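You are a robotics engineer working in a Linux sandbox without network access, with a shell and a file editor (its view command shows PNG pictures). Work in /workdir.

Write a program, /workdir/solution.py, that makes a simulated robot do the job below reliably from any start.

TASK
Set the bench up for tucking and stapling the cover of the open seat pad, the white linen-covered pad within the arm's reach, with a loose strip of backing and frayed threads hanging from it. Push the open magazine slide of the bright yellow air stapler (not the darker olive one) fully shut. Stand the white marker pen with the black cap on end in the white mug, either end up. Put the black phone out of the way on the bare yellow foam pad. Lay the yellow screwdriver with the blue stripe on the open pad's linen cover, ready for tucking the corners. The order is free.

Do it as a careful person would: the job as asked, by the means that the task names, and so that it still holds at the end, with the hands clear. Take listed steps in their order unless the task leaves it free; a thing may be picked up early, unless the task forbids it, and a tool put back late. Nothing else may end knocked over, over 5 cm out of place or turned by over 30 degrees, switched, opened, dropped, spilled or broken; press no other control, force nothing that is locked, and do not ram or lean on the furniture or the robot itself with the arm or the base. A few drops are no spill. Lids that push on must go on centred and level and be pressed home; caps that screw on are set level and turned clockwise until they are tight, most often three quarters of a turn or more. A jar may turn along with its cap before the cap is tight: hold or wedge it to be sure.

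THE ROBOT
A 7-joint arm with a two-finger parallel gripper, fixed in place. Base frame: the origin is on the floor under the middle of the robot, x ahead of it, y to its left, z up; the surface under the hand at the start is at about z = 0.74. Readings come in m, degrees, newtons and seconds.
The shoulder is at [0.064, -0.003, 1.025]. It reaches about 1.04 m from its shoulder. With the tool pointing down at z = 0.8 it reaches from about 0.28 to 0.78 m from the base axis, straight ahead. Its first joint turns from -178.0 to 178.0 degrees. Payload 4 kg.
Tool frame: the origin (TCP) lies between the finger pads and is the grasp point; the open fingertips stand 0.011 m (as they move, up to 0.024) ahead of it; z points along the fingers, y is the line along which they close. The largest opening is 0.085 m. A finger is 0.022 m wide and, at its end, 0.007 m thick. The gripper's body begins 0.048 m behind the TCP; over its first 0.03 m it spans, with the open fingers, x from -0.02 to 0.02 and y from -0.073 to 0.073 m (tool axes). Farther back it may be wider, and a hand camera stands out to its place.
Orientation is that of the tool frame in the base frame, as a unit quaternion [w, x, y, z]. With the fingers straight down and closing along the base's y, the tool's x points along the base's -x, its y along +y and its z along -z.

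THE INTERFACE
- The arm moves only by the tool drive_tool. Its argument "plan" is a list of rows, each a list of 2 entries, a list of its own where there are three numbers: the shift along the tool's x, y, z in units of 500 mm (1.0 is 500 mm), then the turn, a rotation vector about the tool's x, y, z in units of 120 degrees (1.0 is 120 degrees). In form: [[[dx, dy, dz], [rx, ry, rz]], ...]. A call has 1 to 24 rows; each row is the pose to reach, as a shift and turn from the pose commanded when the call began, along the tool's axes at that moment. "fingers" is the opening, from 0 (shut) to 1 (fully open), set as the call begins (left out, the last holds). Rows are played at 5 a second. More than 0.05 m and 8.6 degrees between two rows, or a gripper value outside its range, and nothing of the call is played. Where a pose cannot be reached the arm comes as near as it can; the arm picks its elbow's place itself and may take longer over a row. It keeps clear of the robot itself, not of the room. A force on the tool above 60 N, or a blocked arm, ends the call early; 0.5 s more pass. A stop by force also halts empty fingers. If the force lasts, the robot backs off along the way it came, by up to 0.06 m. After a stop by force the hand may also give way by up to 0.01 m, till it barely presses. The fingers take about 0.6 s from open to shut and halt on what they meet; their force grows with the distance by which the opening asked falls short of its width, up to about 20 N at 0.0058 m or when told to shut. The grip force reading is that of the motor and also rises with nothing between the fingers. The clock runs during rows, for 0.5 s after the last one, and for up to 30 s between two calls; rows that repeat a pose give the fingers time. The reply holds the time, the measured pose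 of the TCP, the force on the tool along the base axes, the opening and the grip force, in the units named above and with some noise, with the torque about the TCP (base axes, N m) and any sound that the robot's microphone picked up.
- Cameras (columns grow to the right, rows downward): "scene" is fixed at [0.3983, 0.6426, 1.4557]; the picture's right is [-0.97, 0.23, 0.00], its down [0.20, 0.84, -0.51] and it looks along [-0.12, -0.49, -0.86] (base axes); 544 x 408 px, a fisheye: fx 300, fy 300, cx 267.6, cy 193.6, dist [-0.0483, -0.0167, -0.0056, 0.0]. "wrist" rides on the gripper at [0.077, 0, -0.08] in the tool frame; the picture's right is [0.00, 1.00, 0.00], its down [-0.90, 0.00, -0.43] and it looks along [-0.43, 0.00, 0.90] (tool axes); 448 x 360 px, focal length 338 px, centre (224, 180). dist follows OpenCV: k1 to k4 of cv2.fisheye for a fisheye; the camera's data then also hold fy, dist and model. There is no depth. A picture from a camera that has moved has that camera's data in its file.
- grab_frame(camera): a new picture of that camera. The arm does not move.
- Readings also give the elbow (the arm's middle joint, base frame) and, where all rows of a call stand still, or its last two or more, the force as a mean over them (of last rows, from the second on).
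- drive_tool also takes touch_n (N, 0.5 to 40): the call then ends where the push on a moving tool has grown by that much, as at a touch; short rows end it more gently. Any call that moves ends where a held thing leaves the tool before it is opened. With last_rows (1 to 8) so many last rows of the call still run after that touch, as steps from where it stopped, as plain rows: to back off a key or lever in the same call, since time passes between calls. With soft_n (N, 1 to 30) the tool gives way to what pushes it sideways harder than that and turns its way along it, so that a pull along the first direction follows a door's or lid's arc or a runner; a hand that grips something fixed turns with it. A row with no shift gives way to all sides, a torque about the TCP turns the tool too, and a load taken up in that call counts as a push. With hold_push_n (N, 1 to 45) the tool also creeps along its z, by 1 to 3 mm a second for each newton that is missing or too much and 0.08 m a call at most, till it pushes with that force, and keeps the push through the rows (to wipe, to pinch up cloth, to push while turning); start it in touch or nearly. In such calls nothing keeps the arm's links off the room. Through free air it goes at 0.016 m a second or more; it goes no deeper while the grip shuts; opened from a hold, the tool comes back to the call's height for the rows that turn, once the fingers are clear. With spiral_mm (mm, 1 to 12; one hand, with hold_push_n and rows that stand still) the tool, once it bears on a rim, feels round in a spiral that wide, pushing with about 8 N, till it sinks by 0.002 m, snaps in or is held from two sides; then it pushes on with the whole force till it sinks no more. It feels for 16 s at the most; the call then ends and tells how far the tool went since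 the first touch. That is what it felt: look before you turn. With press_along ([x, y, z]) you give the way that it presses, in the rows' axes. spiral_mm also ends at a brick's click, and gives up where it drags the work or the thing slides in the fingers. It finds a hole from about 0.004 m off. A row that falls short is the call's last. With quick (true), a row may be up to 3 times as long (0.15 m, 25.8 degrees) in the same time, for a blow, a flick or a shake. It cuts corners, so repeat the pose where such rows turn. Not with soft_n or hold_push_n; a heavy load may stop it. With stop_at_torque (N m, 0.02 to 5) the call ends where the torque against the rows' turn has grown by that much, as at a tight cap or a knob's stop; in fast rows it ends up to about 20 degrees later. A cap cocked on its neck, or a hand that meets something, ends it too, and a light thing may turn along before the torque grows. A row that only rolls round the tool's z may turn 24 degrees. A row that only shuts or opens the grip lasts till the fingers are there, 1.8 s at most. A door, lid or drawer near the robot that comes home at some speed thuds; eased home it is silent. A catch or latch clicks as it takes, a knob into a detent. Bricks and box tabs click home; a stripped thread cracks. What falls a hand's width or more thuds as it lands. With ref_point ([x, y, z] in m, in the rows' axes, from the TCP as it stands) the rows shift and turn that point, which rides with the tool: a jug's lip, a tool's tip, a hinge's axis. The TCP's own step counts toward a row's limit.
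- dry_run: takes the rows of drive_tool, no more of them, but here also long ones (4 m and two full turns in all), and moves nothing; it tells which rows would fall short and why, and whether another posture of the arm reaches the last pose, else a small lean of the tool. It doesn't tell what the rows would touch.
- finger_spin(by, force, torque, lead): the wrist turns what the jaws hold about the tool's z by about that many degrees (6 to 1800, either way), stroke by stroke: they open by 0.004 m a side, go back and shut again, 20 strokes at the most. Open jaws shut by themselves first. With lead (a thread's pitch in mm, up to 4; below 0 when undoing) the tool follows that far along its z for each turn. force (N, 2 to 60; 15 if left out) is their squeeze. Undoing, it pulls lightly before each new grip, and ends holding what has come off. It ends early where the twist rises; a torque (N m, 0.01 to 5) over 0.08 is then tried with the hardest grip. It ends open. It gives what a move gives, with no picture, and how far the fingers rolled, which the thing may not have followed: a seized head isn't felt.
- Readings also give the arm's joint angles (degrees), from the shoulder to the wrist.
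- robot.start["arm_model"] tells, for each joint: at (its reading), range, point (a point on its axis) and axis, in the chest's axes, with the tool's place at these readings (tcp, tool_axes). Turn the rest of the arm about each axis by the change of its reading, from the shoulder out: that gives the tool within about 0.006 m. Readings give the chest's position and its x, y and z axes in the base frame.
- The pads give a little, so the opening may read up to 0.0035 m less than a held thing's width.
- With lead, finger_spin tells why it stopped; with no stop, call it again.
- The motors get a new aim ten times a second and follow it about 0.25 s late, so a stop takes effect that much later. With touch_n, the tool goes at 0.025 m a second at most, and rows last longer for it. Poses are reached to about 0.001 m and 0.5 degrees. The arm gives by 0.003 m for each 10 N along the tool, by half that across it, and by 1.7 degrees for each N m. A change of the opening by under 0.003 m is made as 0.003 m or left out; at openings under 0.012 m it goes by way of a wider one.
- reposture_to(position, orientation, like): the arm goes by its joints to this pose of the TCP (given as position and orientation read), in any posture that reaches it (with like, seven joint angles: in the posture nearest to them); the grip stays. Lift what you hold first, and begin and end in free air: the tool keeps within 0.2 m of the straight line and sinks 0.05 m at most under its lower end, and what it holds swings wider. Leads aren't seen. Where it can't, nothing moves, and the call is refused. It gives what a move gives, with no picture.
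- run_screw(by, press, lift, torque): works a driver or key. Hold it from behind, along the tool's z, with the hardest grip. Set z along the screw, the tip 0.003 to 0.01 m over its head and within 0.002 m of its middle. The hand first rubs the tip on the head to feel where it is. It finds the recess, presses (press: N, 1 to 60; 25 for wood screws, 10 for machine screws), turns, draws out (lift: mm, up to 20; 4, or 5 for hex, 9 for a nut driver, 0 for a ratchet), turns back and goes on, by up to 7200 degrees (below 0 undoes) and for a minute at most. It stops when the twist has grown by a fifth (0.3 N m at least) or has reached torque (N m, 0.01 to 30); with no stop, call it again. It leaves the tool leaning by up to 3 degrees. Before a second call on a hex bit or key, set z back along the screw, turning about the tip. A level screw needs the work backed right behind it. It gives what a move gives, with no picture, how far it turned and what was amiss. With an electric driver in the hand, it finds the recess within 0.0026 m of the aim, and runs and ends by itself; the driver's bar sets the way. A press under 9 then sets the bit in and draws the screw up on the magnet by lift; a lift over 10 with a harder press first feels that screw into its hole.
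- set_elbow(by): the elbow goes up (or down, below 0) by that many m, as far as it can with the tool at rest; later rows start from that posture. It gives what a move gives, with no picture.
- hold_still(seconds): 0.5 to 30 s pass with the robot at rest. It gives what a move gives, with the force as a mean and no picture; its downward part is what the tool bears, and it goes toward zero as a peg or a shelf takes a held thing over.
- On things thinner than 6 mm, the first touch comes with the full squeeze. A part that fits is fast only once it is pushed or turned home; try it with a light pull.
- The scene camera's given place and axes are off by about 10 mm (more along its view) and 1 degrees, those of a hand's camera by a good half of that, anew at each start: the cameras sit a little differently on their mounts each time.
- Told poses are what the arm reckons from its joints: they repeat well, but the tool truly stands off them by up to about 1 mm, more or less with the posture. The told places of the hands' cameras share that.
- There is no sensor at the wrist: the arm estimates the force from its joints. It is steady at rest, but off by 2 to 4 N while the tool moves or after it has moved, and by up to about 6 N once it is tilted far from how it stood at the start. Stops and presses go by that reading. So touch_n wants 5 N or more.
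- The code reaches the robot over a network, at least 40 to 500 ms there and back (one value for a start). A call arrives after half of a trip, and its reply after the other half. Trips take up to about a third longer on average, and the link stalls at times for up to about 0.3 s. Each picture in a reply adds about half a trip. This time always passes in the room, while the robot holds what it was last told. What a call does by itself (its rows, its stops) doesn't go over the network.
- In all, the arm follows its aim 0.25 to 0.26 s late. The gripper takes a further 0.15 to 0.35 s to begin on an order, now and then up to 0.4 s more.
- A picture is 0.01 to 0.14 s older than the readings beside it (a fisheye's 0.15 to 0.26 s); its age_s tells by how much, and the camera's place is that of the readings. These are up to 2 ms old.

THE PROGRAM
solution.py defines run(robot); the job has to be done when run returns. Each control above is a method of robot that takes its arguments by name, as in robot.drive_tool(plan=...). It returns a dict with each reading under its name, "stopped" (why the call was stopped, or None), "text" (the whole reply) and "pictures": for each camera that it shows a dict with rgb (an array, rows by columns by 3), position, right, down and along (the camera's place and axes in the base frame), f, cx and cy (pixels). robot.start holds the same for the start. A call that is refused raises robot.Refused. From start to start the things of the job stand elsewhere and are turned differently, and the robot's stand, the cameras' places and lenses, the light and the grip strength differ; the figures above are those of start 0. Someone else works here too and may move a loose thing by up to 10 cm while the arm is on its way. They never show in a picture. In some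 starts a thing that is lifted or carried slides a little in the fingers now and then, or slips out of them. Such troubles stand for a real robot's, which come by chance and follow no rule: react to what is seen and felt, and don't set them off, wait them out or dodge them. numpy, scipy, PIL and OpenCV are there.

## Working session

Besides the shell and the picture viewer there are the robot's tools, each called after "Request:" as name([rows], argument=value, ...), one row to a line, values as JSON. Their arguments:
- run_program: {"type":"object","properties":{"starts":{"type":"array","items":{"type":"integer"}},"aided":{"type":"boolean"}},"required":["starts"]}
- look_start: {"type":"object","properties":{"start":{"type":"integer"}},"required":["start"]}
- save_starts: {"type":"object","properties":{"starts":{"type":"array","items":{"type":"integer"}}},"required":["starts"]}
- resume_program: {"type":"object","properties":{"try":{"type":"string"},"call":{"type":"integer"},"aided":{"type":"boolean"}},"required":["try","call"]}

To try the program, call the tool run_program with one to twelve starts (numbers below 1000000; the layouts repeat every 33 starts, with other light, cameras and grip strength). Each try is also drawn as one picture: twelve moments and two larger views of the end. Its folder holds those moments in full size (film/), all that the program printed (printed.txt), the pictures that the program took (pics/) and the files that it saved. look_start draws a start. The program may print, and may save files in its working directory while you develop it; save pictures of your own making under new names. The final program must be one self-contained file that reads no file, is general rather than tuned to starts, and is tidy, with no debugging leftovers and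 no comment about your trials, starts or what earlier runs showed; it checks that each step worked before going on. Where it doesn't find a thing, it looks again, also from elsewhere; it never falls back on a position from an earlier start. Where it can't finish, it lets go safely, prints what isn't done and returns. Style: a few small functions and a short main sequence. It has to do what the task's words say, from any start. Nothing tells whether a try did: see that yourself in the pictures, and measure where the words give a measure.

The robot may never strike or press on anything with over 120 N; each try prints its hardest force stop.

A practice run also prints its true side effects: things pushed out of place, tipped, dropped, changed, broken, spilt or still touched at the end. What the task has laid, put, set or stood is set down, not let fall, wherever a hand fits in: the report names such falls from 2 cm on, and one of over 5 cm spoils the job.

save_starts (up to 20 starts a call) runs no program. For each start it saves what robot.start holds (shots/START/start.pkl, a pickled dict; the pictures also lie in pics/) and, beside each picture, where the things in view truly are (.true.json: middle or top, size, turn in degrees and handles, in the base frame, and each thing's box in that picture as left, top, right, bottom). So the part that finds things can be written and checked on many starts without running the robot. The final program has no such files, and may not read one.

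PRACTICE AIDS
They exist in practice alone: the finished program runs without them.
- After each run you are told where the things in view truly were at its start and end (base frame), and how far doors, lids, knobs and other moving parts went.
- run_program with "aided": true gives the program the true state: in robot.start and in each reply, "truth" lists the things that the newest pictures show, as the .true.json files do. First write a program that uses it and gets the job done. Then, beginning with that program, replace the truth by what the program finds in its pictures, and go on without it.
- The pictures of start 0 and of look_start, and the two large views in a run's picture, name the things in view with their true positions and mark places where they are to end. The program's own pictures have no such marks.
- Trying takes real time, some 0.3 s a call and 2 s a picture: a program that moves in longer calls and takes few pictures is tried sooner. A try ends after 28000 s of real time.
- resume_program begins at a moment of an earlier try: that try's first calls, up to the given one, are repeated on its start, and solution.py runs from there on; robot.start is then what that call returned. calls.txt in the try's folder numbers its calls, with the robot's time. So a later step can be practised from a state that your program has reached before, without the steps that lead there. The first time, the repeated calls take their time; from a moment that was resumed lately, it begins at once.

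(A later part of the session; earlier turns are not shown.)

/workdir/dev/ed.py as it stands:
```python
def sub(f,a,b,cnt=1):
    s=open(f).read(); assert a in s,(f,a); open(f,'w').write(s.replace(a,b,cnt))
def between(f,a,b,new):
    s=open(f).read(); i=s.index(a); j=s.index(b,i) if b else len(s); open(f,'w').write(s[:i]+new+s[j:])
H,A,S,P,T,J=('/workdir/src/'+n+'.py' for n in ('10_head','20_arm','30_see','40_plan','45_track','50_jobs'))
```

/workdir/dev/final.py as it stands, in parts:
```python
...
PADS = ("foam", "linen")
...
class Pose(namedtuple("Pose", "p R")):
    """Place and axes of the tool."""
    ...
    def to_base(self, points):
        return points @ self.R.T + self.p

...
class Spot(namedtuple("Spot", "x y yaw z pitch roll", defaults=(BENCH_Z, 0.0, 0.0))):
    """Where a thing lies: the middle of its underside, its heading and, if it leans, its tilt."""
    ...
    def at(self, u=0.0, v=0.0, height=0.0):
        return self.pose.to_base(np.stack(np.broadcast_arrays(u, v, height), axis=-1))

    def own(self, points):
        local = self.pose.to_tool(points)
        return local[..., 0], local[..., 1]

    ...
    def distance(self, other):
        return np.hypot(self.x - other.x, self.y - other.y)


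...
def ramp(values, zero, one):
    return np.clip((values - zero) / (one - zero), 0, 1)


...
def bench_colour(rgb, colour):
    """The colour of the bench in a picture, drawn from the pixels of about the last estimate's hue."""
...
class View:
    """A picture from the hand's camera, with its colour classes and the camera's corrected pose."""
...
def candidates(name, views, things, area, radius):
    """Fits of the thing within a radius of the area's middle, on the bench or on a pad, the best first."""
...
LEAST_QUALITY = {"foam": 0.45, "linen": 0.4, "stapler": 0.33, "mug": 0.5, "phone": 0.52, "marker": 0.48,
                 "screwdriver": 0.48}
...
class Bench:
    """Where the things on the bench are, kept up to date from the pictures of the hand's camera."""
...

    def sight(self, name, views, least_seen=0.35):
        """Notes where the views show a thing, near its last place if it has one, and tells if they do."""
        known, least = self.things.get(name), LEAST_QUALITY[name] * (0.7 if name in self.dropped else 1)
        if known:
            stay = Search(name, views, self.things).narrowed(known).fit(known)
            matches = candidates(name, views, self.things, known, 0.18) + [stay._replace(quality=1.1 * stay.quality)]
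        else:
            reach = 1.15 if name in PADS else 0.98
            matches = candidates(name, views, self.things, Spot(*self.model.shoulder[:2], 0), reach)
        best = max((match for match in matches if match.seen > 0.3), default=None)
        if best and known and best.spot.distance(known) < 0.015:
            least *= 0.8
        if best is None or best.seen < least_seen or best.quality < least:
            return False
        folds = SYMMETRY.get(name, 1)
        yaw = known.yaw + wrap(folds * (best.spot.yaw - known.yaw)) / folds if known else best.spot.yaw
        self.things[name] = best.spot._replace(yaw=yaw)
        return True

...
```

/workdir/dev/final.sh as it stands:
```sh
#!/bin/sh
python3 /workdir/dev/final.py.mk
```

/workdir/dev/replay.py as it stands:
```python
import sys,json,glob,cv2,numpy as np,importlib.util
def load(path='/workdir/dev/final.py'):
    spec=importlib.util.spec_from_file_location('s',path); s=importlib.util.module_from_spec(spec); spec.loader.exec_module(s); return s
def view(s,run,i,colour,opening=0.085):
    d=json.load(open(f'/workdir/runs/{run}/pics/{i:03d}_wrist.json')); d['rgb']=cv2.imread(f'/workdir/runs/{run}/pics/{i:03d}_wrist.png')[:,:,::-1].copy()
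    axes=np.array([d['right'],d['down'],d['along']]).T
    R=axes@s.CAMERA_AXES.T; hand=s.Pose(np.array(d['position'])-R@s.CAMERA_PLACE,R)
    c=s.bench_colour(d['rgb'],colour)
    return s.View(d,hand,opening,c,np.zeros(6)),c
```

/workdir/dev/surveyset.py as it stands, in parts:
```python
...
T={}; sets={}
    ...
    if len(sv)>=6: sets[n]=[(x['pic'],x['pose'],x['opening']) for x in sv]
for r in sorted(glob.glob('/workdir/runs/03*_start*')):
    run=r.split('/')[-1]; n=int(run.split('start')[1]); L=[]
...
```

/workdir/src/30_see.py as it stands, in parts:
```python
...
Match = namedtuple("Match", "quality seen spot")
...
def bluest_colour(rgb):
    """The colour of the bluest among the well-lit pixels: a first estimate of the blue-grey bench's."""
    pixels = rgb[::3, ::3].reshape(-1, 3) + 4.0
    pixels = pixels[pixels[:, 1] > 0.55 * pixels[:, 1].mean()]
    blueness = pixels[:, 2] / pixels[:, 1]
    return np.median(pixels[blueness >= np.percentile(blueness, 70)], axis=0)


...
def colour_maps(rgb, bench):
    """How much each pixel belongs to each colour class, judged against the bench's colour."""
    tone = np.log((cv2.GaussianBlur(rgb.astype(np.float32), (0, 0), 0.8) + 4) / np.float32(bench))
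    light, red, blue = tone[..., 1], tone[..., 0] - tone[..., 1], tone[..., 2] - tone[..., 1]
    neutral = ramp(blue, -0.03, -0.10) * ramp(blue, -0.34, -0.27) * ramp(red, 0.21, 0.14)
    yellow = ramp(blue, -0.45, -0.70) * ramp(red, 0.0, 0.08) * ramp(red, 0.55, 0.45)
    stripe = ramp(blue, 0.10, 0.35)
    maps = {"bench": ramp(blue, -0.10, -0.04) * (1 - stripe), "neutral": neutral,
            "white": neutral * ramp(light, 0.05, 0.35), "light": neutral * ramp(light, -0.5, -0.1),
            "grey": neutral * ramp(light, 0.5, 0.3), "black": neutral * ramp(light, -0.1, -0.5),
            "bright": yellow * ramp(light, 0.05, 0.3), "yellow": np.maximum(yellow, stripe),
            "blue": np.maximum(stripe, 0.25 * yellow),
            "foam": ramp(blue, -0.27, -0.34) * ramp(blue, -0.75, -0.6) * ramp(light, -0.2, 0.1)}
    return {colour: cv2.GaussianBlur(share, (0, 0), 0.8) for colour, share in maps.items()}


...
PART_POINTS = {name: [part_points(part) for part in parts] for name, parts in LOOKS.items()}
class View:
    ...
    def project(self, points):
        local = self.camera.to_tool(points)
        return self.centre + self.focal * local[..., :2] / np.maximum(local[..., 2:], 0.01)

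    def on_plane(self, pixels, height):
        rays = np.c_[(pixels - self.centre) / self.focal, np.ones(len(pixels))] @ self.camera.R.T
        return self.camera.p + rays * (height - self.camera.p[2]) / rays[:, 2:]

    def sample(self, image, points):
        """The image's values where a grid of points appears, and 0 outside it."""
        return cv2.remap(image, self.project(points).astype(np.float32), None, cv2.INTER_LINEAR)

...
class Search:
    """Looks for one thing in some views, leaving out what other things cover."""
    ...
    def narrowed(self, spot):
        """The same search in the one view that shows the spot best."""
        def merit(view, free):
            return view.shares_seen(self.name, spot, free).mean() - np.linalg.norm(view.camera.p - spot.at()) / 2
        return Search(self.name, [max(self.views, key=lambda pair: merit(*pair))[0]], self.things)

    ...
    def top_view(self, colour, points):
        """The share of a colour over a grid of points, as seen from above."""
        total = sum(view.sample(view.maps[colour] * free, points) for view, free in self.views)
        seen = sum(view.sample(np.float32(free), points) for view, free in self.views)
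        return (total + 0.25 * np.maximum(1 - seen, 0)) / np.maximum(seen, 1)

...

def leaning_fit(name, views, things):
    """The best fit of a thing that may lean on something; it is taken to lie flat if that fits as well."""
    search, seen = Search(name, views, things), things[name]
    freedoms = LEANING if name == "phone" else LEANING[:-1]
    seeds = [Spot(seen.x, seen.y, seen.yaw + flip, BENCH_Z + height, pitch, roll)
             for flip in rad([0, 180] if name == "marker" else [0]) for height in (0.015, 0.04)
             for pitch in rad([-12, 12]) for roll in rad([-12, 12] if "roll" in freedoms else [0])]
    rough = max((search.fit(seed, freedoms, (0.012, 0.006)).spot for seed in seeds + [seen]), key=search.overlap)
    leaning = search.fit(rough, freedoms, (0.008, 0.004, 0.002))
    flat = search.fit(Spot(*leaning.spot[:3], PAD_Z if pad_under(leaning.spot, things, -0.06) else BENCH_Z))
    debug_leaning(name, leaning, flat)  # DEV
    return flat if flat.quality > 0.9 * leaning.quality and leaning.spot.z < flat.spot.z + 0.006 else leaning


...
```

View /workdir/viz/a.png

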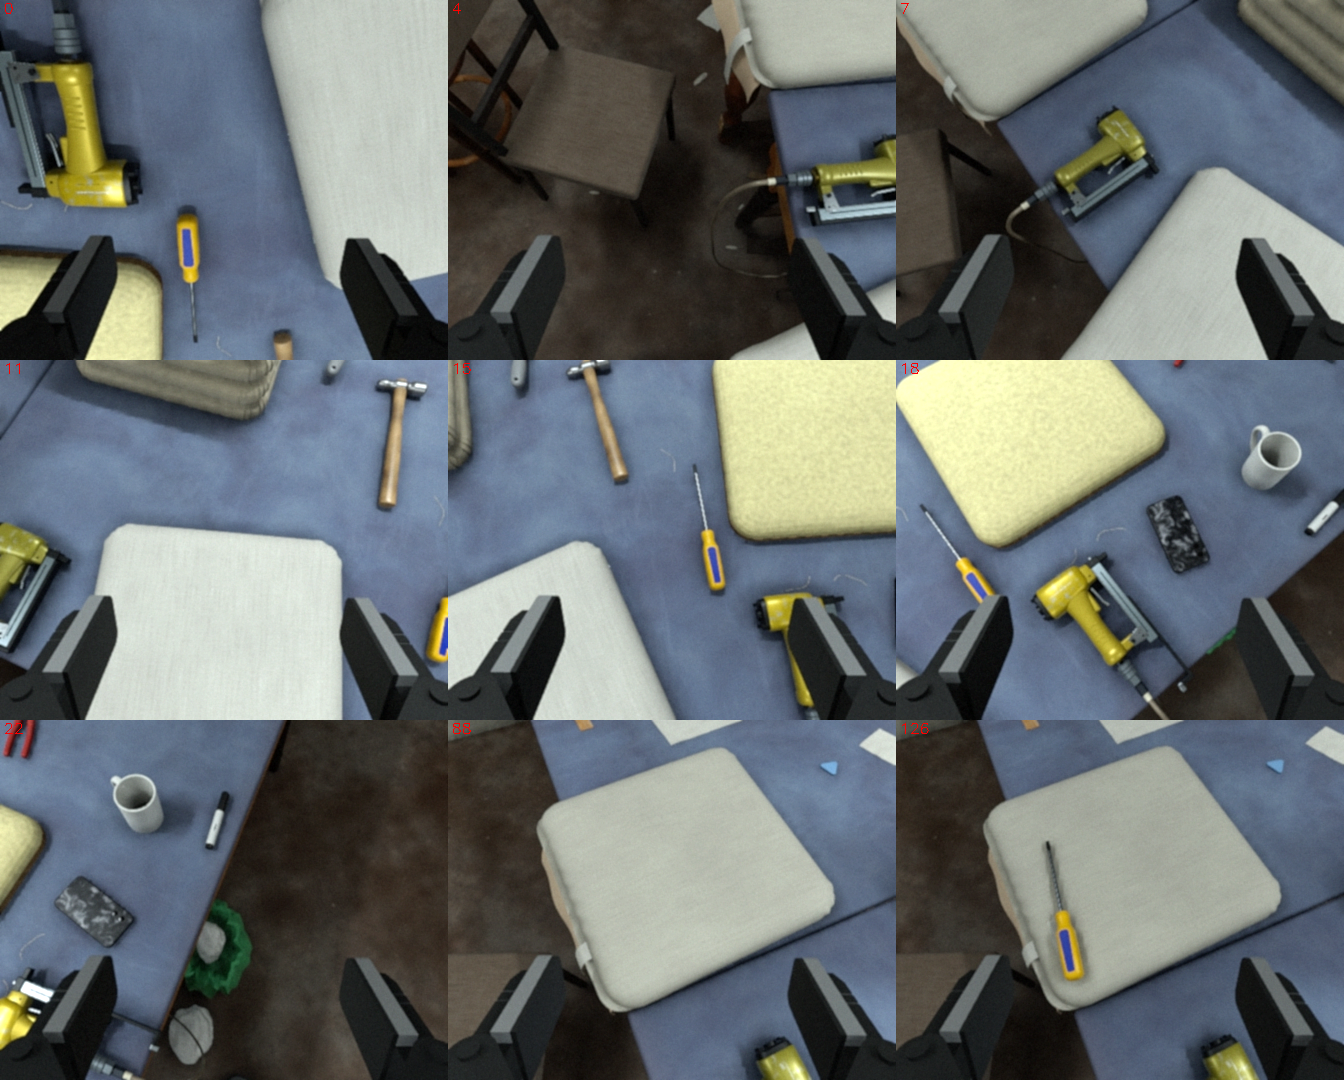

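View /workdir/runs/047_start5196/film.png

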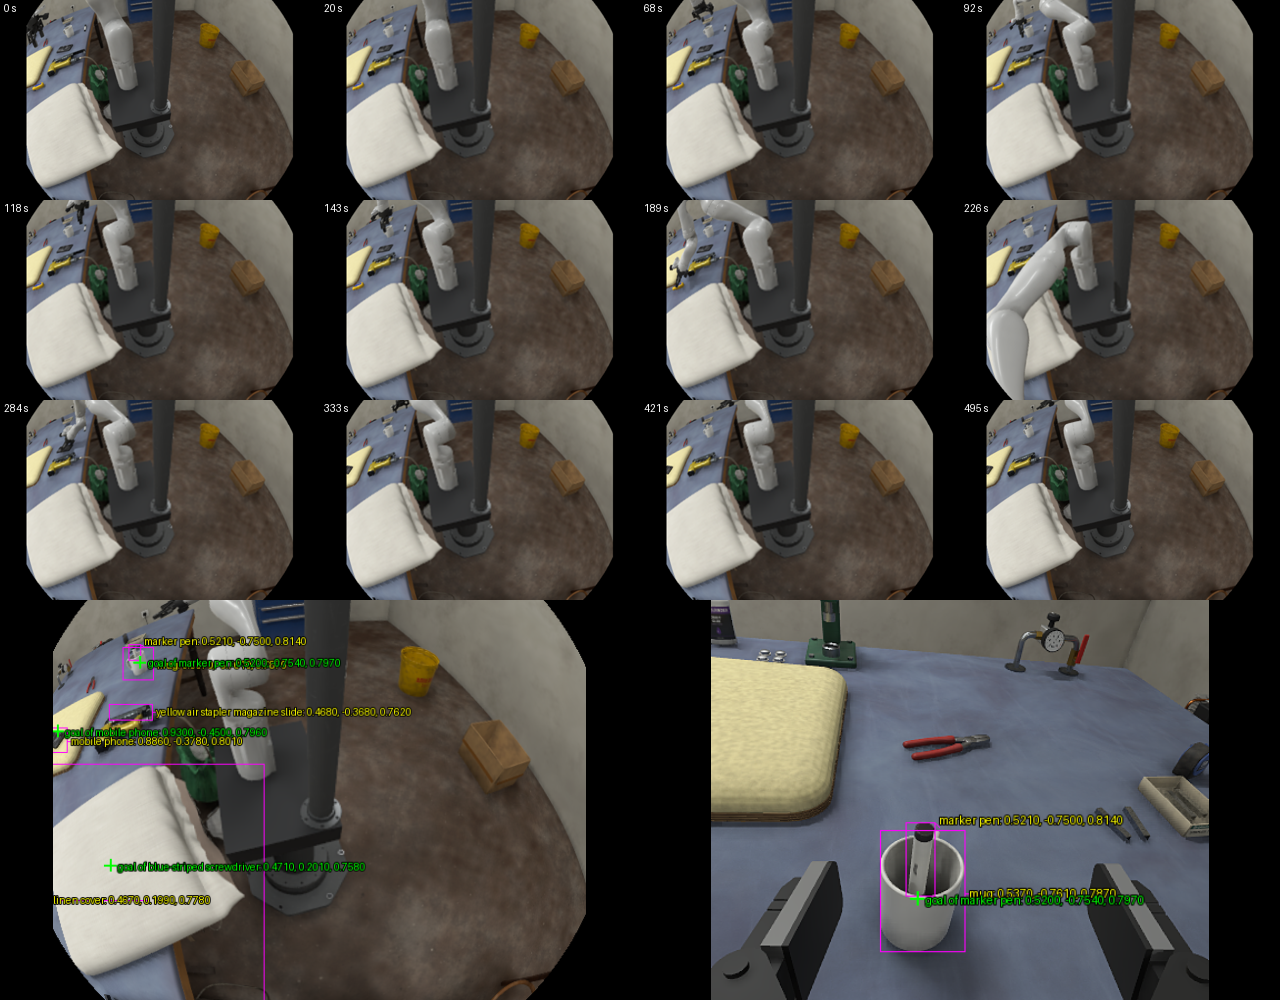

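```bash
cd /workdir; ls runs/047_start5196; cat > dev/audit.py <<'E'
import sys,pickle,glob; sys.path.insert(0,'/workdir/dev')
from replay import *
s=load(); sets,T=pickle.load(open('/workdir/dev/surveys.pkl','rb'))
def last_screwdriver(run):
    fs=sorted(glob.glob(f'runs/{run}/pics/*_wrist.png'),key=lambda f:int(f.split('/')[-1].split('_')[0]))
    col=s.bluest_colour(np.vstack([cv2.imread(f)[:,:,::-1] for f in fs[:7]]))
    for f in fs[::-1][:14]:
        v,_=view(s,run,int(f.split('/')[-1].split('_')[0]),col)
        blue=cv2.erode(np.uint8(v.maps['blue']>0.7),np.ones((3,3)))>0
        ring=cv2.dilate(np.uint8(blue),np.ones((61,61)))>0
        if blue.sum()>150 and (v.maps['white'][ring]>0.3).mean()>0.3 and v.camera.R[2,2]<-0.7:
            return v.on_plane(np.median(np.argwhere(blue)[:,::-1],axis=0)[None],0.825)[0]
if __name__=='__main__':
    if len(sys.argv)<2:
        for k in sorted(T):
            L,F=s.Spot(*T[k]['linen']),s.Spot(*T[k]['foam']); a=np.arctan2(F.y-L.y,F.x-L.x)-np.arctan2(-0.649,0.463)
            far=np.array([L.x,L.y])+np.array([[np.cos(a),-np.sin(a)],[np.sin(a),np.cos(a)]])@(0.04,0.851)
            print(k,'%.2f/%.2f/%.2f'%(np.hypot(L.x-0.064,L.y),np.hypot(far[0]-0.064,far[1]),np.hypot(F.x-0.064,F.y)),end='  ')
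        print()
    out=[]
    for r in sorted(sum((glob.glob(f'runs/{p}*_start*') for p in sys.argv[1:] or ['03','04']),[])):
        run=r[5:]; n=int(run.split('start')[1]); p=last_screwdriver(run); L=s.Spot(*T[n%33]['linen'])
        out.append((run,None if p is None else round(float(np.abs(L.own(p)).max()),3)))
    print(len(out),'runs; stripe farthest from the true pad middle:',sorted(out,key=lambda o:-(o[1] if o[1] is not None else 9))[:8])
E
python3 dev/audit.py
```

```text
calls.txt
film
film.png
pics
printed.txt
solution.py
0 0.76/1.53/0.94  1 0.74/1.47/1.03  2 0.64/1.39/0.94  3 0.75/1.50/0.99  4 0.71/1.46/0.98  5 0.79/1.58/0.92  6 0.67/1.41/0.99  7 0.61/1.35/0.97  8 0.77/1.54/0.94  9 0.67/1.44/0.93  10 0.76/1.53/0.94  11 0.62/1.32/1.03  12 0.67/1.44/0.93  13 0.71/1.48/0.92  14 0.94/1.74/0.98  15 0.45/1.14/0.98  16 0.75/1.50/0.99  17 0.71/1.46/0.98  18 0.76/1.53/0.94  19 0.78/1.55/0.97  20 0.61/1.35/0.97  21 0.67/1.44/0.93  22 0.74/1.50/0.97  23 0.71/1.46/0.98  24 0.75/1.50/0.99  25 0.75/1.50/0.99  26 0.76/1.51/0.99  27 0.61/1.35/0.97  28 0.86/1.64/0.97  29 0.78/1.55/0.97  30 0.86/1.64/0.97  31 0.76/1.53/0.94  32 0.61/1.35/0.97  
75 runs; stripe farthest from the true pad middle: [('036_start1987', None), ('047_start5196', 0.696), ('032_start150', 0.122), ('047_start5014', 0.116), ('035_start1019', 0.115), ('032_start160', 0.113), ('031_start135', 0.112), ('035_start1025', 0.111)]
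```

```bash
cd /workdir; python3 - <<'E'
import sys; sys.path.insert(0,'dev')
from ed import *
sub(T,'''            reach = 1.15 if name in PADS else 0.98
            matches = candidates(name, views, self.things, Spot(*self.model.shoulder[:2], 0), reach)
''','''            matches = self.within_reach(name, views)
''')
sub(T,'''    def sight(self''','''    def within_reach(self, name, views):
        """Fits of a thing anywhere round the arm; a linen pad counts the less, the more it lies out of reach."""
        base = Spot(*self.model.shoulder[:2], 0)
        matches = candidates(name, views, self.things, base, 1.15 if name in PADS else 0.98)
        if name != "linen":
            return matches
        return [match._replace(quality=match.quality * ramp(match.spot.distance(base), 1.12, 0.95)) for match in matches]

    def sight(self''')
sub('dev/surveyset.py',"/workdir/runs/03*_start*","/workdir/runs/0[3-9]*_start*")
E
sh dev/final.sh; python3 dev/lint.py; awk 'length>120' dev/final.py; python3 dev/surveyset.py; nproc
cat > dev/margins.py <<'E'
import sys,pickle,time,os; os.environ['OMP_NUM_THREADS']='1'; sys.path.insert(0,'/workdir/dev')
from replay import *
from multiprocessing import Pool
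cv2.setNumThreads(1)
s=load(sys.argv[1]); sets,T=pickle.load(open('/workdir/dev/surveys.pkl','rb'))
gain=np.array(eval(sys.argv[2])) if len(sys.argv)>2 else 1; step=int(sys.argv[3]) if len(sys.argv)>3 else 1
def one(n):
    pics=[dict(pic,rgb=np.uint8(np.clip(pic['rgb']*gain+0.5,0,255))) for pic,_,_ in sets[n]]
    col=s.bluest_colour(np.vstack([p['rgb'] for p in pics])); vs=[]
    for pic,(_,pose,o) in zip(pics,sets[n]):
        col=s.bench_colour(pic['rgb'],col); vs.append(s.View(pic,s.Pose(*pose),o,col,np.zeros(6)))
    b=s.Bench.__new__(s.Bench); b.things={}; b.dropped=set()
    class M: shoulder=np.array([0.064,0,1.025])
    b.model=M; out={}; real=b.within_reach
    def spy(name,views):
        spy.m=real(name,views); return spy.m
    b.within_reach=spy
    for name in s.LEAST_QUALITY:
        ok=b.sight(name,vs); tr=s.Spot(*T[n%33][name]); M_=[m for m in spy.m if m.seen>0.3]
        t=max([m.quality for m in M_ if m.spot.distance(tr)<0.045],default=0)
        f=max([m for m in M_ if m.spot.distance(tr)>0.12],default=None)
        out[name]=(ok,ok and b.things[name].distance(tr),t,f.quality if f else 0,tuple(np.round(f.spot[:2],2).tolist()) if f else None)
    return n,out
if __name__=='__main__':
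    R=Pool(2).map(one,sorted(sets)[::step],1); print(len(R),'sets, gain',gain)
    for name in s.LEAST_QUALITY:
        print(name,'least',s.LEAST_QUALITY[name],'missed',[n for n,o in R if not o[name][0]],'wrong',[(n,round(float(o[name][1]),2)) for n,o in R if o[name][1]>0.045])
        print('   lowest true',[(n,round(float(o[name][2]),2)) for n,o in sorted(R,key=lambda r:r[1][name][2])[:4]])
        print('   highest false',[(n,round(float(o[name][3]),2),'vs',round(float(o[name][2]),2),o[name][4]) for n,o in sorted(R,key=lambda r:-r[1][name][3])[:4]])
E
(python3 dev/margins.py dev/final.py > dev/margins1.txt 2>&1 &) ; sleep 540; cat dev/margins1.txt
```

```text
unused ['run']
undefined []
wide 1056 121
        return [match._replace(quality=match.quality * ramp(match.spot.distance(base), 1.12, 0.95)) for match in matches]
105 33 []
2
```

```bash
cd /workdir; python3 - <<'E'
import sys; sys.path.insert(0,'dev')
from ed import *
sub(T,'''        return [match._replace(quality=match.quality * ramp(match.spot.distance(base), 1.12, 0.95)) for match in matches]
''','''        return [Match(quality * ramp(spot.distance(base), 1.12, 0.95), seen, spot) for quality, seen, spot in matches]
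''')
E
for i in $(seq 55); do [ -s dev/margins1.txt ] && break; sleep 10; done; cat dev/margins1.txt
```

```text
105 sets, gain 1
foam least 0.45 missed [] wrong []
   lowest true [(158, 0.5), (35, 0.57), (107, 0.59), (67, 0.61)]
   highest false [(1, 0.0, 'vs', 0.95, None), (3, 0.0, 'vs', 0.96, None), (4, 0.0, 'vs', 0.93, None), (8, 0.0, 'vs', 0.96, None)]
linen least 0.4 missed [] wrong []
   lowest true [(1993, 0.66), (17, 0.66), (162, 0.66), (30, 0.67)]
   highest false [(35, 0.08, 'vs', 0.78, (1.13, -0.23)), (1, 0.0, 'vs', 0.81, None), (3, 0.0, 'vs', 0.89, None), (4, 0.0, 'vs', 0.72, None)]
stapler least 0.33 missed [] wrong []
   lowest true [(1998, 0.47), (1001, 0.49), (1980, 0.49), (30, 0.5)]
   highest false [(48, 0.55, 'vs', 0.59, (0.44, 0.59)), (5196, 0.54, 'vs', 0.63, (0.44, 0.6)), (42, 0.54, 'vs', 0.6, (0.51, 0.9)), (147, 0.53, 'vs', 0.56, (0.44, 0.6))]
mug least 0.5 missed [] wrong []
   lowest true [(1031, 0.75), (1001, 0.76), (173, 0.76), (2004, 0.76)]
   highest false [(23, 0.63, 'vs', 0.9, (0.61, -0.23)), (155, 0.63, 'vs', 0.9, (0.6, -0.23)), (1004, 0.61, 'vs', 0.89, (0.58, 0.09)), (179, 0.6, 'vs', 0.87, (0.57, 0.1))]
phone least 0.52 missed [] wrong []
   lowest true [(10, 0.67), (29, 0.69), (133, 0.69), (1981, 0.7)]
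   highest false [(26, 0.62, 'vs', 0.94, (0.49, -0.37)), (12, 0.59, 'vs', 0.85, (0.29, 0.18)), (156, 0.58, 'vs', 0.95, (0.2, 0.34)), (1025, 0.58, 'vs', 0.75, (0.29, 0.08))]
marker least 0.48 missed [] wrong []
   lowest true [(44, 0.53), (161, 0.53), (29, 0.54), (110, 0.55)]
   highest false [(19, 0.59, 'vs', 0.75, (0.63, 0.05)), (167, 0.55, 'vs', 0.69, (0.58, -0.11)), (159, 0.44, 'vs', 0.6, (0.56, 0.26)), (22, 0.43, 'vs', 0.74, (0.57, -0.0))]
screwdriver least 0.48 missed [] wrong []
   lowest true [(1004, 0.57), (26, 0.57), (179, 0.59), (158, 0.6)]
   highest false [(151, 0.49, 'vs', 0.7, (0.74, 0.32)), (133, 0.46, 'vs', 0.76, (0.41, 0.65)), (31, 0.46, 'vs', 0.75, (0.37, 0.39)), (67, 0.46, 'vs', 0.73, (0.41, 0.65))]
```

```bash
cd /workdir; sh dev/final.sh; python3 dev/lint.py; cat > dev/olive.py <<'E'
import sys,pickle,os; sys.path.insert(0,'/workdir/dev')
from replay import *
s=load(); sets,T=pickle.load(open('/workdir/dev/surveys.pkl','rb'))
rows=[]; crops=[]
for n in sorted(sets):
    t=T[n%33]; L,F=s.Spot(*t['linen']),s.Spot(*t['foam']); a=np.arctan2(F.y-L.y,F.x-L.x)-np.arctan2(-0.649,0.463)
    olive=np.array([L.x,L.y])+np.array([[np.cos(a),-np.sin(a)],[np.sin(a),np.cos(a)]])@(0.44-0.467,0.6-0.199)
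    col=s.bluest_colour(np.vstack([p['rgb'] for p,_,_ in sets[n]]))
    for i,(pic,pose,o) in enumerate(sets[n]):
        col=s.bench_colour(pic['rgb'],col); v=s.View(pic,s.Pose(*pose),o,col,np.zeros(6))
        tone=np.log((cv2.GaussianBlur(v.rgb.astype(np.float32),(0,0),0.8)+4)/np.float32(col))
        for kind,c in ((0,np.array(t['stapler'][:2])),(1,olive)):
            g=s.Spot(*c,0).at(*np.meshgrid(np.linspace(-.09,.09,60),np.linspace(-.09,.09,60)),0.03)
            y=(v.sample(v.maps['yellow']*v.free,g)>0.9)&(v.sample(v.maps['blue'],g)<0.3)
            if y.sum()>350:
                tt=v.sample(tone,g)[y]; b=v.sample(v.maps['bench']*v.free,g)>0.95; lb=np.percentile(v.sample(tone,g)[b][:,1],70)
                rows.append((n,i,kind,np.median(tt[:,1]),np.percentile(tt[:,1],80),np.median(tt[:,0]-tt[:,1]),np.median(tt[:,2]-tt[:,1]),np.median(tt[:,1])-lb,np.hypot(c[0]-.064,c[1])))
R=np.array(rows); np.save('dev/olive.npy',R)
for k,nm in enumerate(('light','light80','red','blue','local light','distance'),3):
    for kind in (0,1): print(nm,('yellow','olive ')[kind],(R[:,2]==kind).sum(),np.percentile(R[R[:,2]==kind,k],[0,2,10,50,90,98,100]).round(3))
E
python3 dev/olive.py
```

```text
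unused ['run']
undefined []
light yellow 206 [0.119 0.2   0.236 0.286 0.325 0.358 0.437]
light olive  113 [-0.109 -0.032  0.001  0.045  0.191  0.229  0.347]
light80 yellow 206 [0.273 0.291 0.318 0.373 0.502 0.593 0.67 ]
light80 olive  113 [-0.037  0.045  0.072  0.116  0.264  0.319  0.403]
red yellow 206 [0.171 0.176 0.182 0.189 0.196 0.198 0.211]
red olive  113 [0.107 0.109 0.115 0.122 0.13  0.133 0.141]
blue yellow 206 [-1.342 -1.175 -1.149 -1.117 -1.069 -1.041 -1.02 ]
blue olive  113 [-0.936 -0.886 -0.848 -0.833 -0.814 -0.805 -0.803]
local light yellow 206 [0.173 0.239 0.29  0.366 0.416 0.643 0.753]
local light olive  113 [0.075 0.088 0.131 0.184 0.369 0.753 1.101]
distance yellow 206 [0.481 0.481 0.481 0.512 0.565 0.603 0.606]
distance olive  113 [0.708 0.708 0.894 0.996 1.067 1.075 1.09 ]
```

```bash
cd /workdir; python3 - <<'E'
import sys; sys.path.insert(0,'dev')
from ed import *
sub(S,'''            "blue": np.maximum(stripe, 0.25 * yellow),
''','''            "blue": np.maximum(stripe, 0.25 * yellow),
            "olive": yellow * ramp(red - blue / 4, 0.42, 0.38) * (rgb[..., 0] < 245),
''')
sub(S,'''def leaning_fit(''','''def meant_share(name, spot, views, base):
    """How far a fit can be the thing meant, and not its double: the olive stapler or a linen pad out of reach."""
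    if name == "stapler":
        body = spot.at(*np.meshgrid(np.linspace(-0.07, 0.1, 40), np.linspace(0.005, 0.03, 8)), 0.03)
        return ramp(Search(name, views, {}).top_view("olive", body).mean(), 0.8, 0.35)
    return ramp(spot.distance(base), 1.12, 0.95) if name == "linen" else 1.0


def leaning_fit(''')
between(T,'    def within_reach(','    def sight(','''    def within_reach(self, name, views):
        """Fits of a thing anywhere round the arm."""
        base = Spot(*self.model.shoulder[:2], 0)
        return [match._replace(quality=match.quality * meant_share(name, match.spot, views, base))
                for match in candidates(name, views, self.things, base, 1.15 if name in PADS else 0.98)]

''')
E
sh dev/final.sh; python3 dev/lint.py; cat > dev/olive2.py <<'E'
import sys,pickle,os; os.environ['OMP_NUM_THREADS']='1'; sys.path.insert(0,'/workdir/dev')
from replay import *
from multiprocessing import Pool
cv2.setNumThreads(1)
s=load(); sets,T=pickle.load(open('/workdir/dev/surveys.pkl','rb'))
def views(n,gain):
    pics=[dict(pic,rgb=np.uint8(np.clip(pic['rgb']*np.array(gain)+0.5,0,255))) for pic,_,_ in sets[n]]
    col=s.bluest_colour(np.vstack([p['rgb'] for p in pics])); vs=[]
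    for pic,(_,pose,o) in zip(pics,sets[n]):
        col=s.bench_colour(pic['rgb'],col); vs.append(s.View(pic,s.Pose(*pose),o,col,np.zeros(6)))
    return vs
def one(n):
    t=T[n%33]; L,F=s.Spot(*t['linen']),s.Spot(*t['foam']); a=np.arctan2(F.y-L.y,F.x-L.x)-np.arctan2(-0.649,0.463)
    olive=np.array([L.x,L.y])+np.array([[np.cos(a),-np.sin(a)],[np.sin(a),np.cos(a)]])@(0.44-0.467,0.6-0.199)
    vs=views(n,1); spots=[]
    for c in (t['stapler'][:2],olive):
        m=[m for m in s.candidates('stapler',vs,{},s.Spot(*c,0),0.06) if m.seen>0.3]; spots.append(m[0].spot if m and m[0].quality>0.25 else None)
    out=[]
    for gain in GAINS:
        vs=views(n,gain)
        out.append([np.nan if sp is None else s.Search('stapler',vs,{}).top_view('olive',sp.at(*np.meshgrid(np.linspace(-0.07,0.1,40),np.linspace(0.005,0.03,8)),0.03)).mean() for sp in spots])
    return out
GAINS=(1,0.4,1.3,1.6,(1.2,1,0.85),(0.82,1,1.12))
if __name__=='__main__':
    N=sorted(sets); R=np.array(Pool(2).map(one,N,1))
    for g,gain in enumerate(GAINS): print(gain,'yellow',np.nanpercentile(R[:,g,0],[0,50,90,98,100]).round(2),N[np.nanargmax(R[:,g,0])],'olive',np.isfinite(R[:,g,1]).sum(),np.nanpercentile(R[:,g,1],[0,2,10,50,100]).round(2))
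E
time python3 dev/olive2.py
python3 - <<'E'
import sys; sys.path.insert(0,'/workdir/dev')
from olive2 import *
ims=[]
for n,name,c in ((19,'marker',(0.63,0.05)),(167,'marker',(0.58,-0.11)),(23,'mug',(0.61,-0.23)),(26,'phone',(0.49,-0.37)),(12,'phone',(0.29,0.18)),(151,'screwdriver',(0.74,0.32)),(133,'screwdriver',(0.41,0.65)),(158,'foam',T[158%33]['foam'][:2])):
    vs=views(n,1); order=list(s.LEAST_QUALITY); things={k:s.Spot(*v) for k,v in T[n%33].items() if k in order[:order.index(name)]}
    m=s.candidates(name,vs,things,s.Spot(*c,0),0.05)[0]; v=s.Search(name,vs,things).narrowed(m.spot).views[0][0]
    im=v.rgb[:,:,::-1].copy()
    for P in s.PART_POINTS[name]: cv2.polylines(im,[cv2.convexHull(np.int32(v.project(m.spot.pose.to_base(P))))],True,(0,0,255),1)
    cv2.putText(im,f'{n} {name} {m.quality:.2f} seen {m.seen:.2f}',(3,13),0,0.5,(0,0,255),1); ims.append(im)
cv2.imwrite('/workdir/viz/a.png',np.vstack([np.hstack(ims[:4]),np.hstack(ims[4:])]))
E
```

```text
unused ['run']
undefined []
1 yellow [0.02 0.12 0.22 0.27 0.31] 113 olive 83 [0.31 0.37 0.47 0.9  0.97]
0.4 yellow [0.1  0.22 0.32 0.36 0.38] 113 olive 83 [0.3  0.36 0.46 0.87 0.97]
1.3 yellow [0.   0.04 0.06 0.08 0.13] 42 olive 83 [0.28 0.31 0.44 0.85 0.96]
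1.6 yellow [0.   0.01 0.03 0.04 0.06] 5196 olive 83 [0.04 0.08 0.14 0.67 0.95]
(1.2, 1, 0.85) yellow [0.   0.05 0.1  0.13 0.17] 42 olive 83 [0.3  0.36 0.47 0.87 0.97]
(0.82, 1, 1.12) yellow [0.08 0.19 0.28 0.31 0.32] 173 olive 83 [0.31 0.37 0.47 0.89 0.97]
real	1m9.824s
user	2m12.446s
sys	0m3.047s
Traceback (most recent call last):
  File "<stdin>", line 6, in <module>
IndexError: list index out of range
```

View /workdir/viz/a.png

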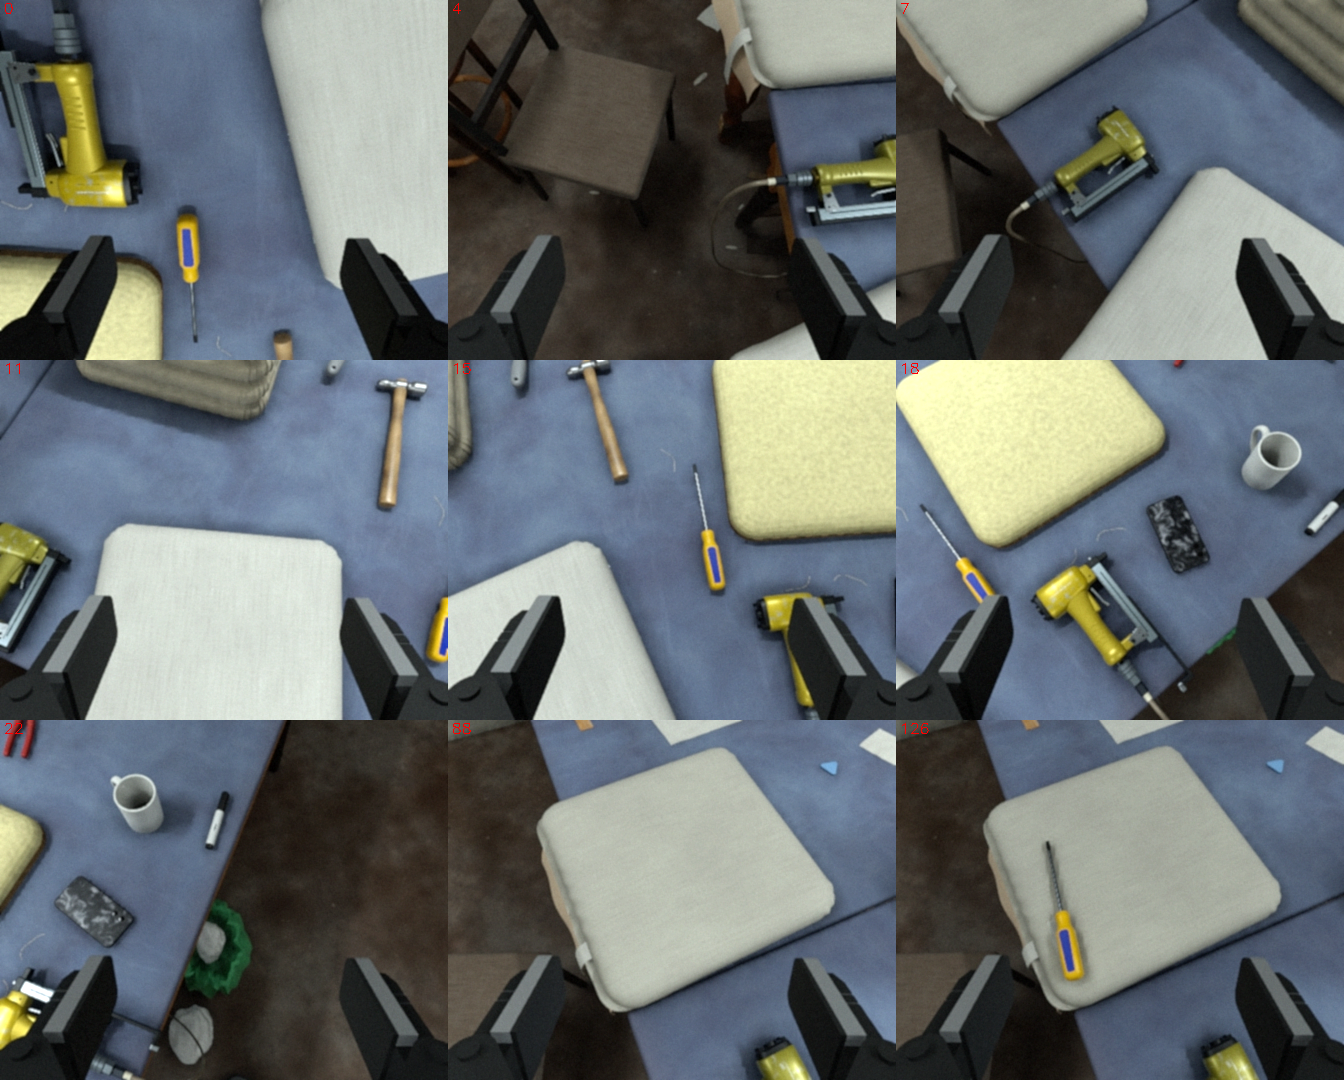

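```bash
cd /workdir; python3 - <<'E'
import sys; sys.path.insert(0,'dev')
from ed import *
sub(S,'''        return ramp(Search(name, views, {}).top_view("olive", body).mean(), 0.8, 0.35)
''','''        olive, yellow = (sum(view.sample(view.maps[colour], body).sum() for view in views)
                         for colour in ("olive", "yellow"))
        return ramp(olive / (yellow + 1), 0.8, 0.45)
''')
sub('dev/olive2.py',"s.Search('stapler',vs,{}).top_view('olive',sp.at(*np.meshgrid(np.linspace(-0.07,0.1,40),np.linspace(0.005,0.03,8)),0.03)).mean()","np.divide(*[sum(v.sample(v.maps[c],sp.at(*np.meshgrid(np.linspace(-0.07,0.1,40),np.linspace(0.005,0.03,8)),0.03)).sum() for v in vs) for c in ('olive','yellow')])")
E
sh dev/final.sh; python3 dev/lint.py; python3 dev/olive2.py
python3 - <<'E'
import sys; sys.path.insert(0,'/workdir/dev')
from olive2 import *
ims=[]
for n,name,c in ((19,'marker',(0.63,0.05)),(167,'marker',(0.58,-0.11)),(23,'mug',(0.61,-0.23)),(26,'phone',(0.49,-0.37)),(12,'phone',(0.29,0.18)),(151,'screwdriver',(0.74,0.32)),(133,'screwdriver',(0.41,0.65)),(158,'foam',T[158%33]['foam'][:2])):
    vs=views(n,1); order=list(s.LEAST_QUALITY); things={k:s.Spot(*v) for k,v in T[n%33].items() if k in order[:order.index(name)]}
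    ms=[m for m in s.candidates(name,vs,things,s.Spot(0.064,0,0),1.15 if name=='foam' else 0.98) if m.spot.distance(s.Spot(*c,0))<0.05]
    if not ms: ims.append(np.zeros((360,448,3),np.uint8)); continue
    m=ms[0]; v=s.Search(name,vs,things).narrowed(m.spot).views[0][0]
    im=v.rgb[:,:,::-1].copy()
    for P in s.PART_POINTS[name]: cv2.polylines(im,[cv2.convexHull(np.int32(v.project(m.spot.pose.to_base(P))))],True,(0,0,255),1)
    cv2.putText(im,f'{n} {name} {m.quality:.2f} seen {m.seen:.2f}',(3,13),0,0.5,(0,0,255),1); ims.append(im)
cv2.imwrite('/workdir/viz/b.png',np.vstack([np.hstack(ims[:4]),np.hstack(ims[4:])]))
E
```

```text
unused ['run']
undefined []
1 yellow [0.07 0.16 0.25 0.3  0.35] 113 olive 83 [0.94 0.96 0.98 0.99 1.  ]
0.4 yellow [0.1  0.26 0.37 0.42 0.44] 158 olive 83 [0.99 0.99 1.   1.   1.  ]
1.3 yellow [0.   0.06 0.09 0.12 0.18] 42 olive 83 [0.46 0.75 0.92 0.97 1.  ]
1.6 yellow [0.   0.03 0.07 0.11 0.2 ] 67 olive 83 [0.06 0.1  0.23 0.87 1.  ]
(1.2, 1, 0.85) yellow [0.03 0.08 0.13 0.15 0.22] 42 olive 83 [0.83 0.89 0.96 0.98 1.  ]
(0.82, 1, 1.12) yellow [0.09 0.21 0.32 0.34 0.39] 158 olive 83 [0.9  0.98 0.99 1.   1.  ]
```

View /workdir/viz/b.png

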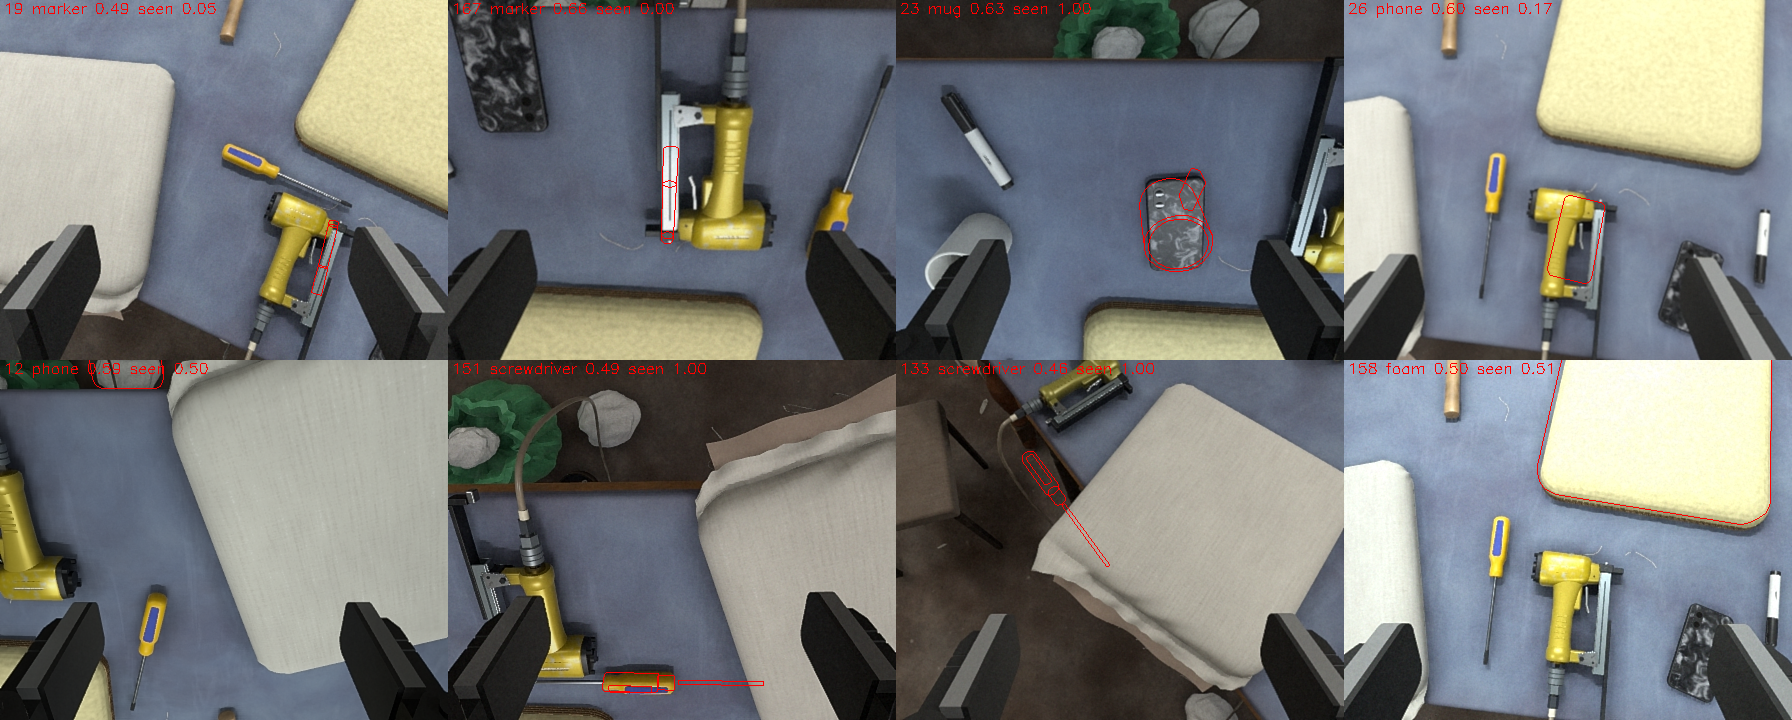

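```bash
cd /workdir; python3 - <<'E'
import pickle,cv2,numpy as np
files=pickle.load(open('dev/firstpics.pkl','rb')); R=[]
for n,f in files.items():
    row=[n]
    for cam in ('scene','wrist'):
        im=cv2.imread(f.replace('wrist',cam)).astype(float); m=im.max(axis=2)>6
        row+=[im[m][:,1].mean(),(im[m][:,1]>=252).mean(),np.log(im[m][:,0].mean()/im[m][:,2].mean())]
    R.append(row)
R=np.array(R)
for k,nm in enumerate('scene_mean scene_clip scene_cast wrist_mean wrist_clip wrist_cast'.split(),1):
    o=np.argsort(R[:,k]); f=lambda I:' '.join('%d:%.2f'%(R[i,0],R[i,k]) for i in I)
    print(nm,f(o[:5]),'| %.2f |'%np.median(R[:,k]),f(o[-5:]))
E
python3 dev/margins.py dev/final.py 1.3 5
```

```text
scene_mean 5059:66.36 5179:69.68 5073:73.99 5132:74.27 5138:76.06 | 102.45 | 133:134.79 5155:136.92 1993:137.55 5172:143.62 5033:163.52
scene_clip 5093:0.00 1025:0.00 5153:0.00 53:0.00 179:0.00 | 0.00 | 158:0.04 5172:0.05 5020:0.06 5029:0.08 5033:0.08
scene_cast 5082:-0.23 5098:-0.21 5073:-0.21 5042:-0.19 5179:-0.19 | -0.06 | 133:0.08 1983:0.11 0:0.11 5030:0.12 145:0.18
wrist_mean 5196:50.10 5070:63.88 15:66.09 17:68.56 148:72.89 | 95.29 | 5185:121.94 12:125.74 6:127.93 5169:128.25 5094:153.40
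wrist_clip 1025:0.00 5149:0.00 10:0.00 5057:0.00 5025:0.00 | 0.00 | 5036:0.04 2001:0.04 5185:0.04 7:0.05 5094:0.13
wrist_cast 5062:-0.15 67:-0.14 5197:-0.12 5027:-0.12 5173:-0.11 | 0.01 | 5163:0.18 5179:0.18 5113:0.18 104:0.23 1987:0.30
21 sets, gain 1.3
foam least 0.45 missed [26, 116, 138, 145, 173] wrong []
   lowest true [(26, 0.0), (116, 0.0), (138, 0.0), (145, 0.0)]
   highest false [(1, 0.0, 'vs', 0.82, None), (12, 0.0, 'vs', 0.96, None), (19, 0.0, 'vs', 0.7, None), (26, 0.0, 'vs', 0.0, None)]
linen least 0.4 missed [] wrong []
   lowest true [(116, 0.6), (162, 0.66), (138, 0.7), (1004, 0.71)]
   highest false [(173, 0.76, 'vs', 0.86, (0.73, -0.7)), (145, 0.65, 'vs', 0.87, (1.03, -0.09)), (116, 0.57, 'vs', 0.6, (1.05, -0.15)), (138, 0.49, 'vs', 0.7, (1.07, -0.19))]
stapler least 0.33 missed [] wrong []
   lowest true [(1998, 0.44), (173, 0.49), (1, 0.49), (19, 0.52)]
   highest false [(1986, 0.24, 'vs', 0.59, (0.48, -0.01)), (1998, 0.24, 'vs', 0.44, (0.41, 0.53)), (31, 0.24, 'vs', 0.55, (0.46, 0.48)), (1019, 0.23, 'vs', 0.6, (0.7, 0.18))]
mug least 0.5 missed [] wrong []
   lowest true [(173, 0.75), (1998, 0.77), (145, 0.78), (5060, 0.79)]
   highest false [(1004, 0.61, 'vs', 0.89, (0.58, 0.09)), (1998, 0.48, 'vs', 0.77, (1.13, -0.14)), (39, 0.46, 'vs', 0.88, (0.38, -0.18)), (5060, 0.38, 'vs', 0.79, (0.66, 0.09))]
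phone least 0.52 missed [] wrong []
   lowest true [(1, 0.75), (101, 0.76), (152, 0.77), (1019, 0.79)]
   highest false [(26, 0.62, 'vs', 0.94, (0.49, -0.37)), (12, 0.59, 'vs', 0.85, (0.29, 0.18)), (157, 0.56, 'vs', 0.89, (0.2, 0.34)), (1035, 0.53, 'vs', 0.91, (0.3, 0.12))]
marker least 0.48 missed [] wrong []
   lowest true [(5060, 0.55), (26, 0.59), (116, 0.61), (1019, 0.62)]
   highest false [(19, 0.58, 'vs', 0.76, (0.63, 0.05)), (1019, 0.4, 'vs', 0.62, (0.57, 0.05)), (26, 0.4, 'vs', 0.59, (0.01, -0.28)), (138, 0.4, 'vs', 0.65, (0.08, -0.08))]
screwdriver least 0.48 missed [1] wrong []
   lowest true [(1, 0.4), (116, 0.52), (1004, 0.57), (26, 0.58)]
   highest false [(31, 0.46, 'vs', 0.76, (0.37, 0.4)), (19, 0.45, 'vs', 0.69, (0.75, 0.32)), (1, 0.45, 'vs', 0.4, (0.41, 0.64)), (101, 0.44, 'vs', 0.7, (0.72, 0.09))]
```

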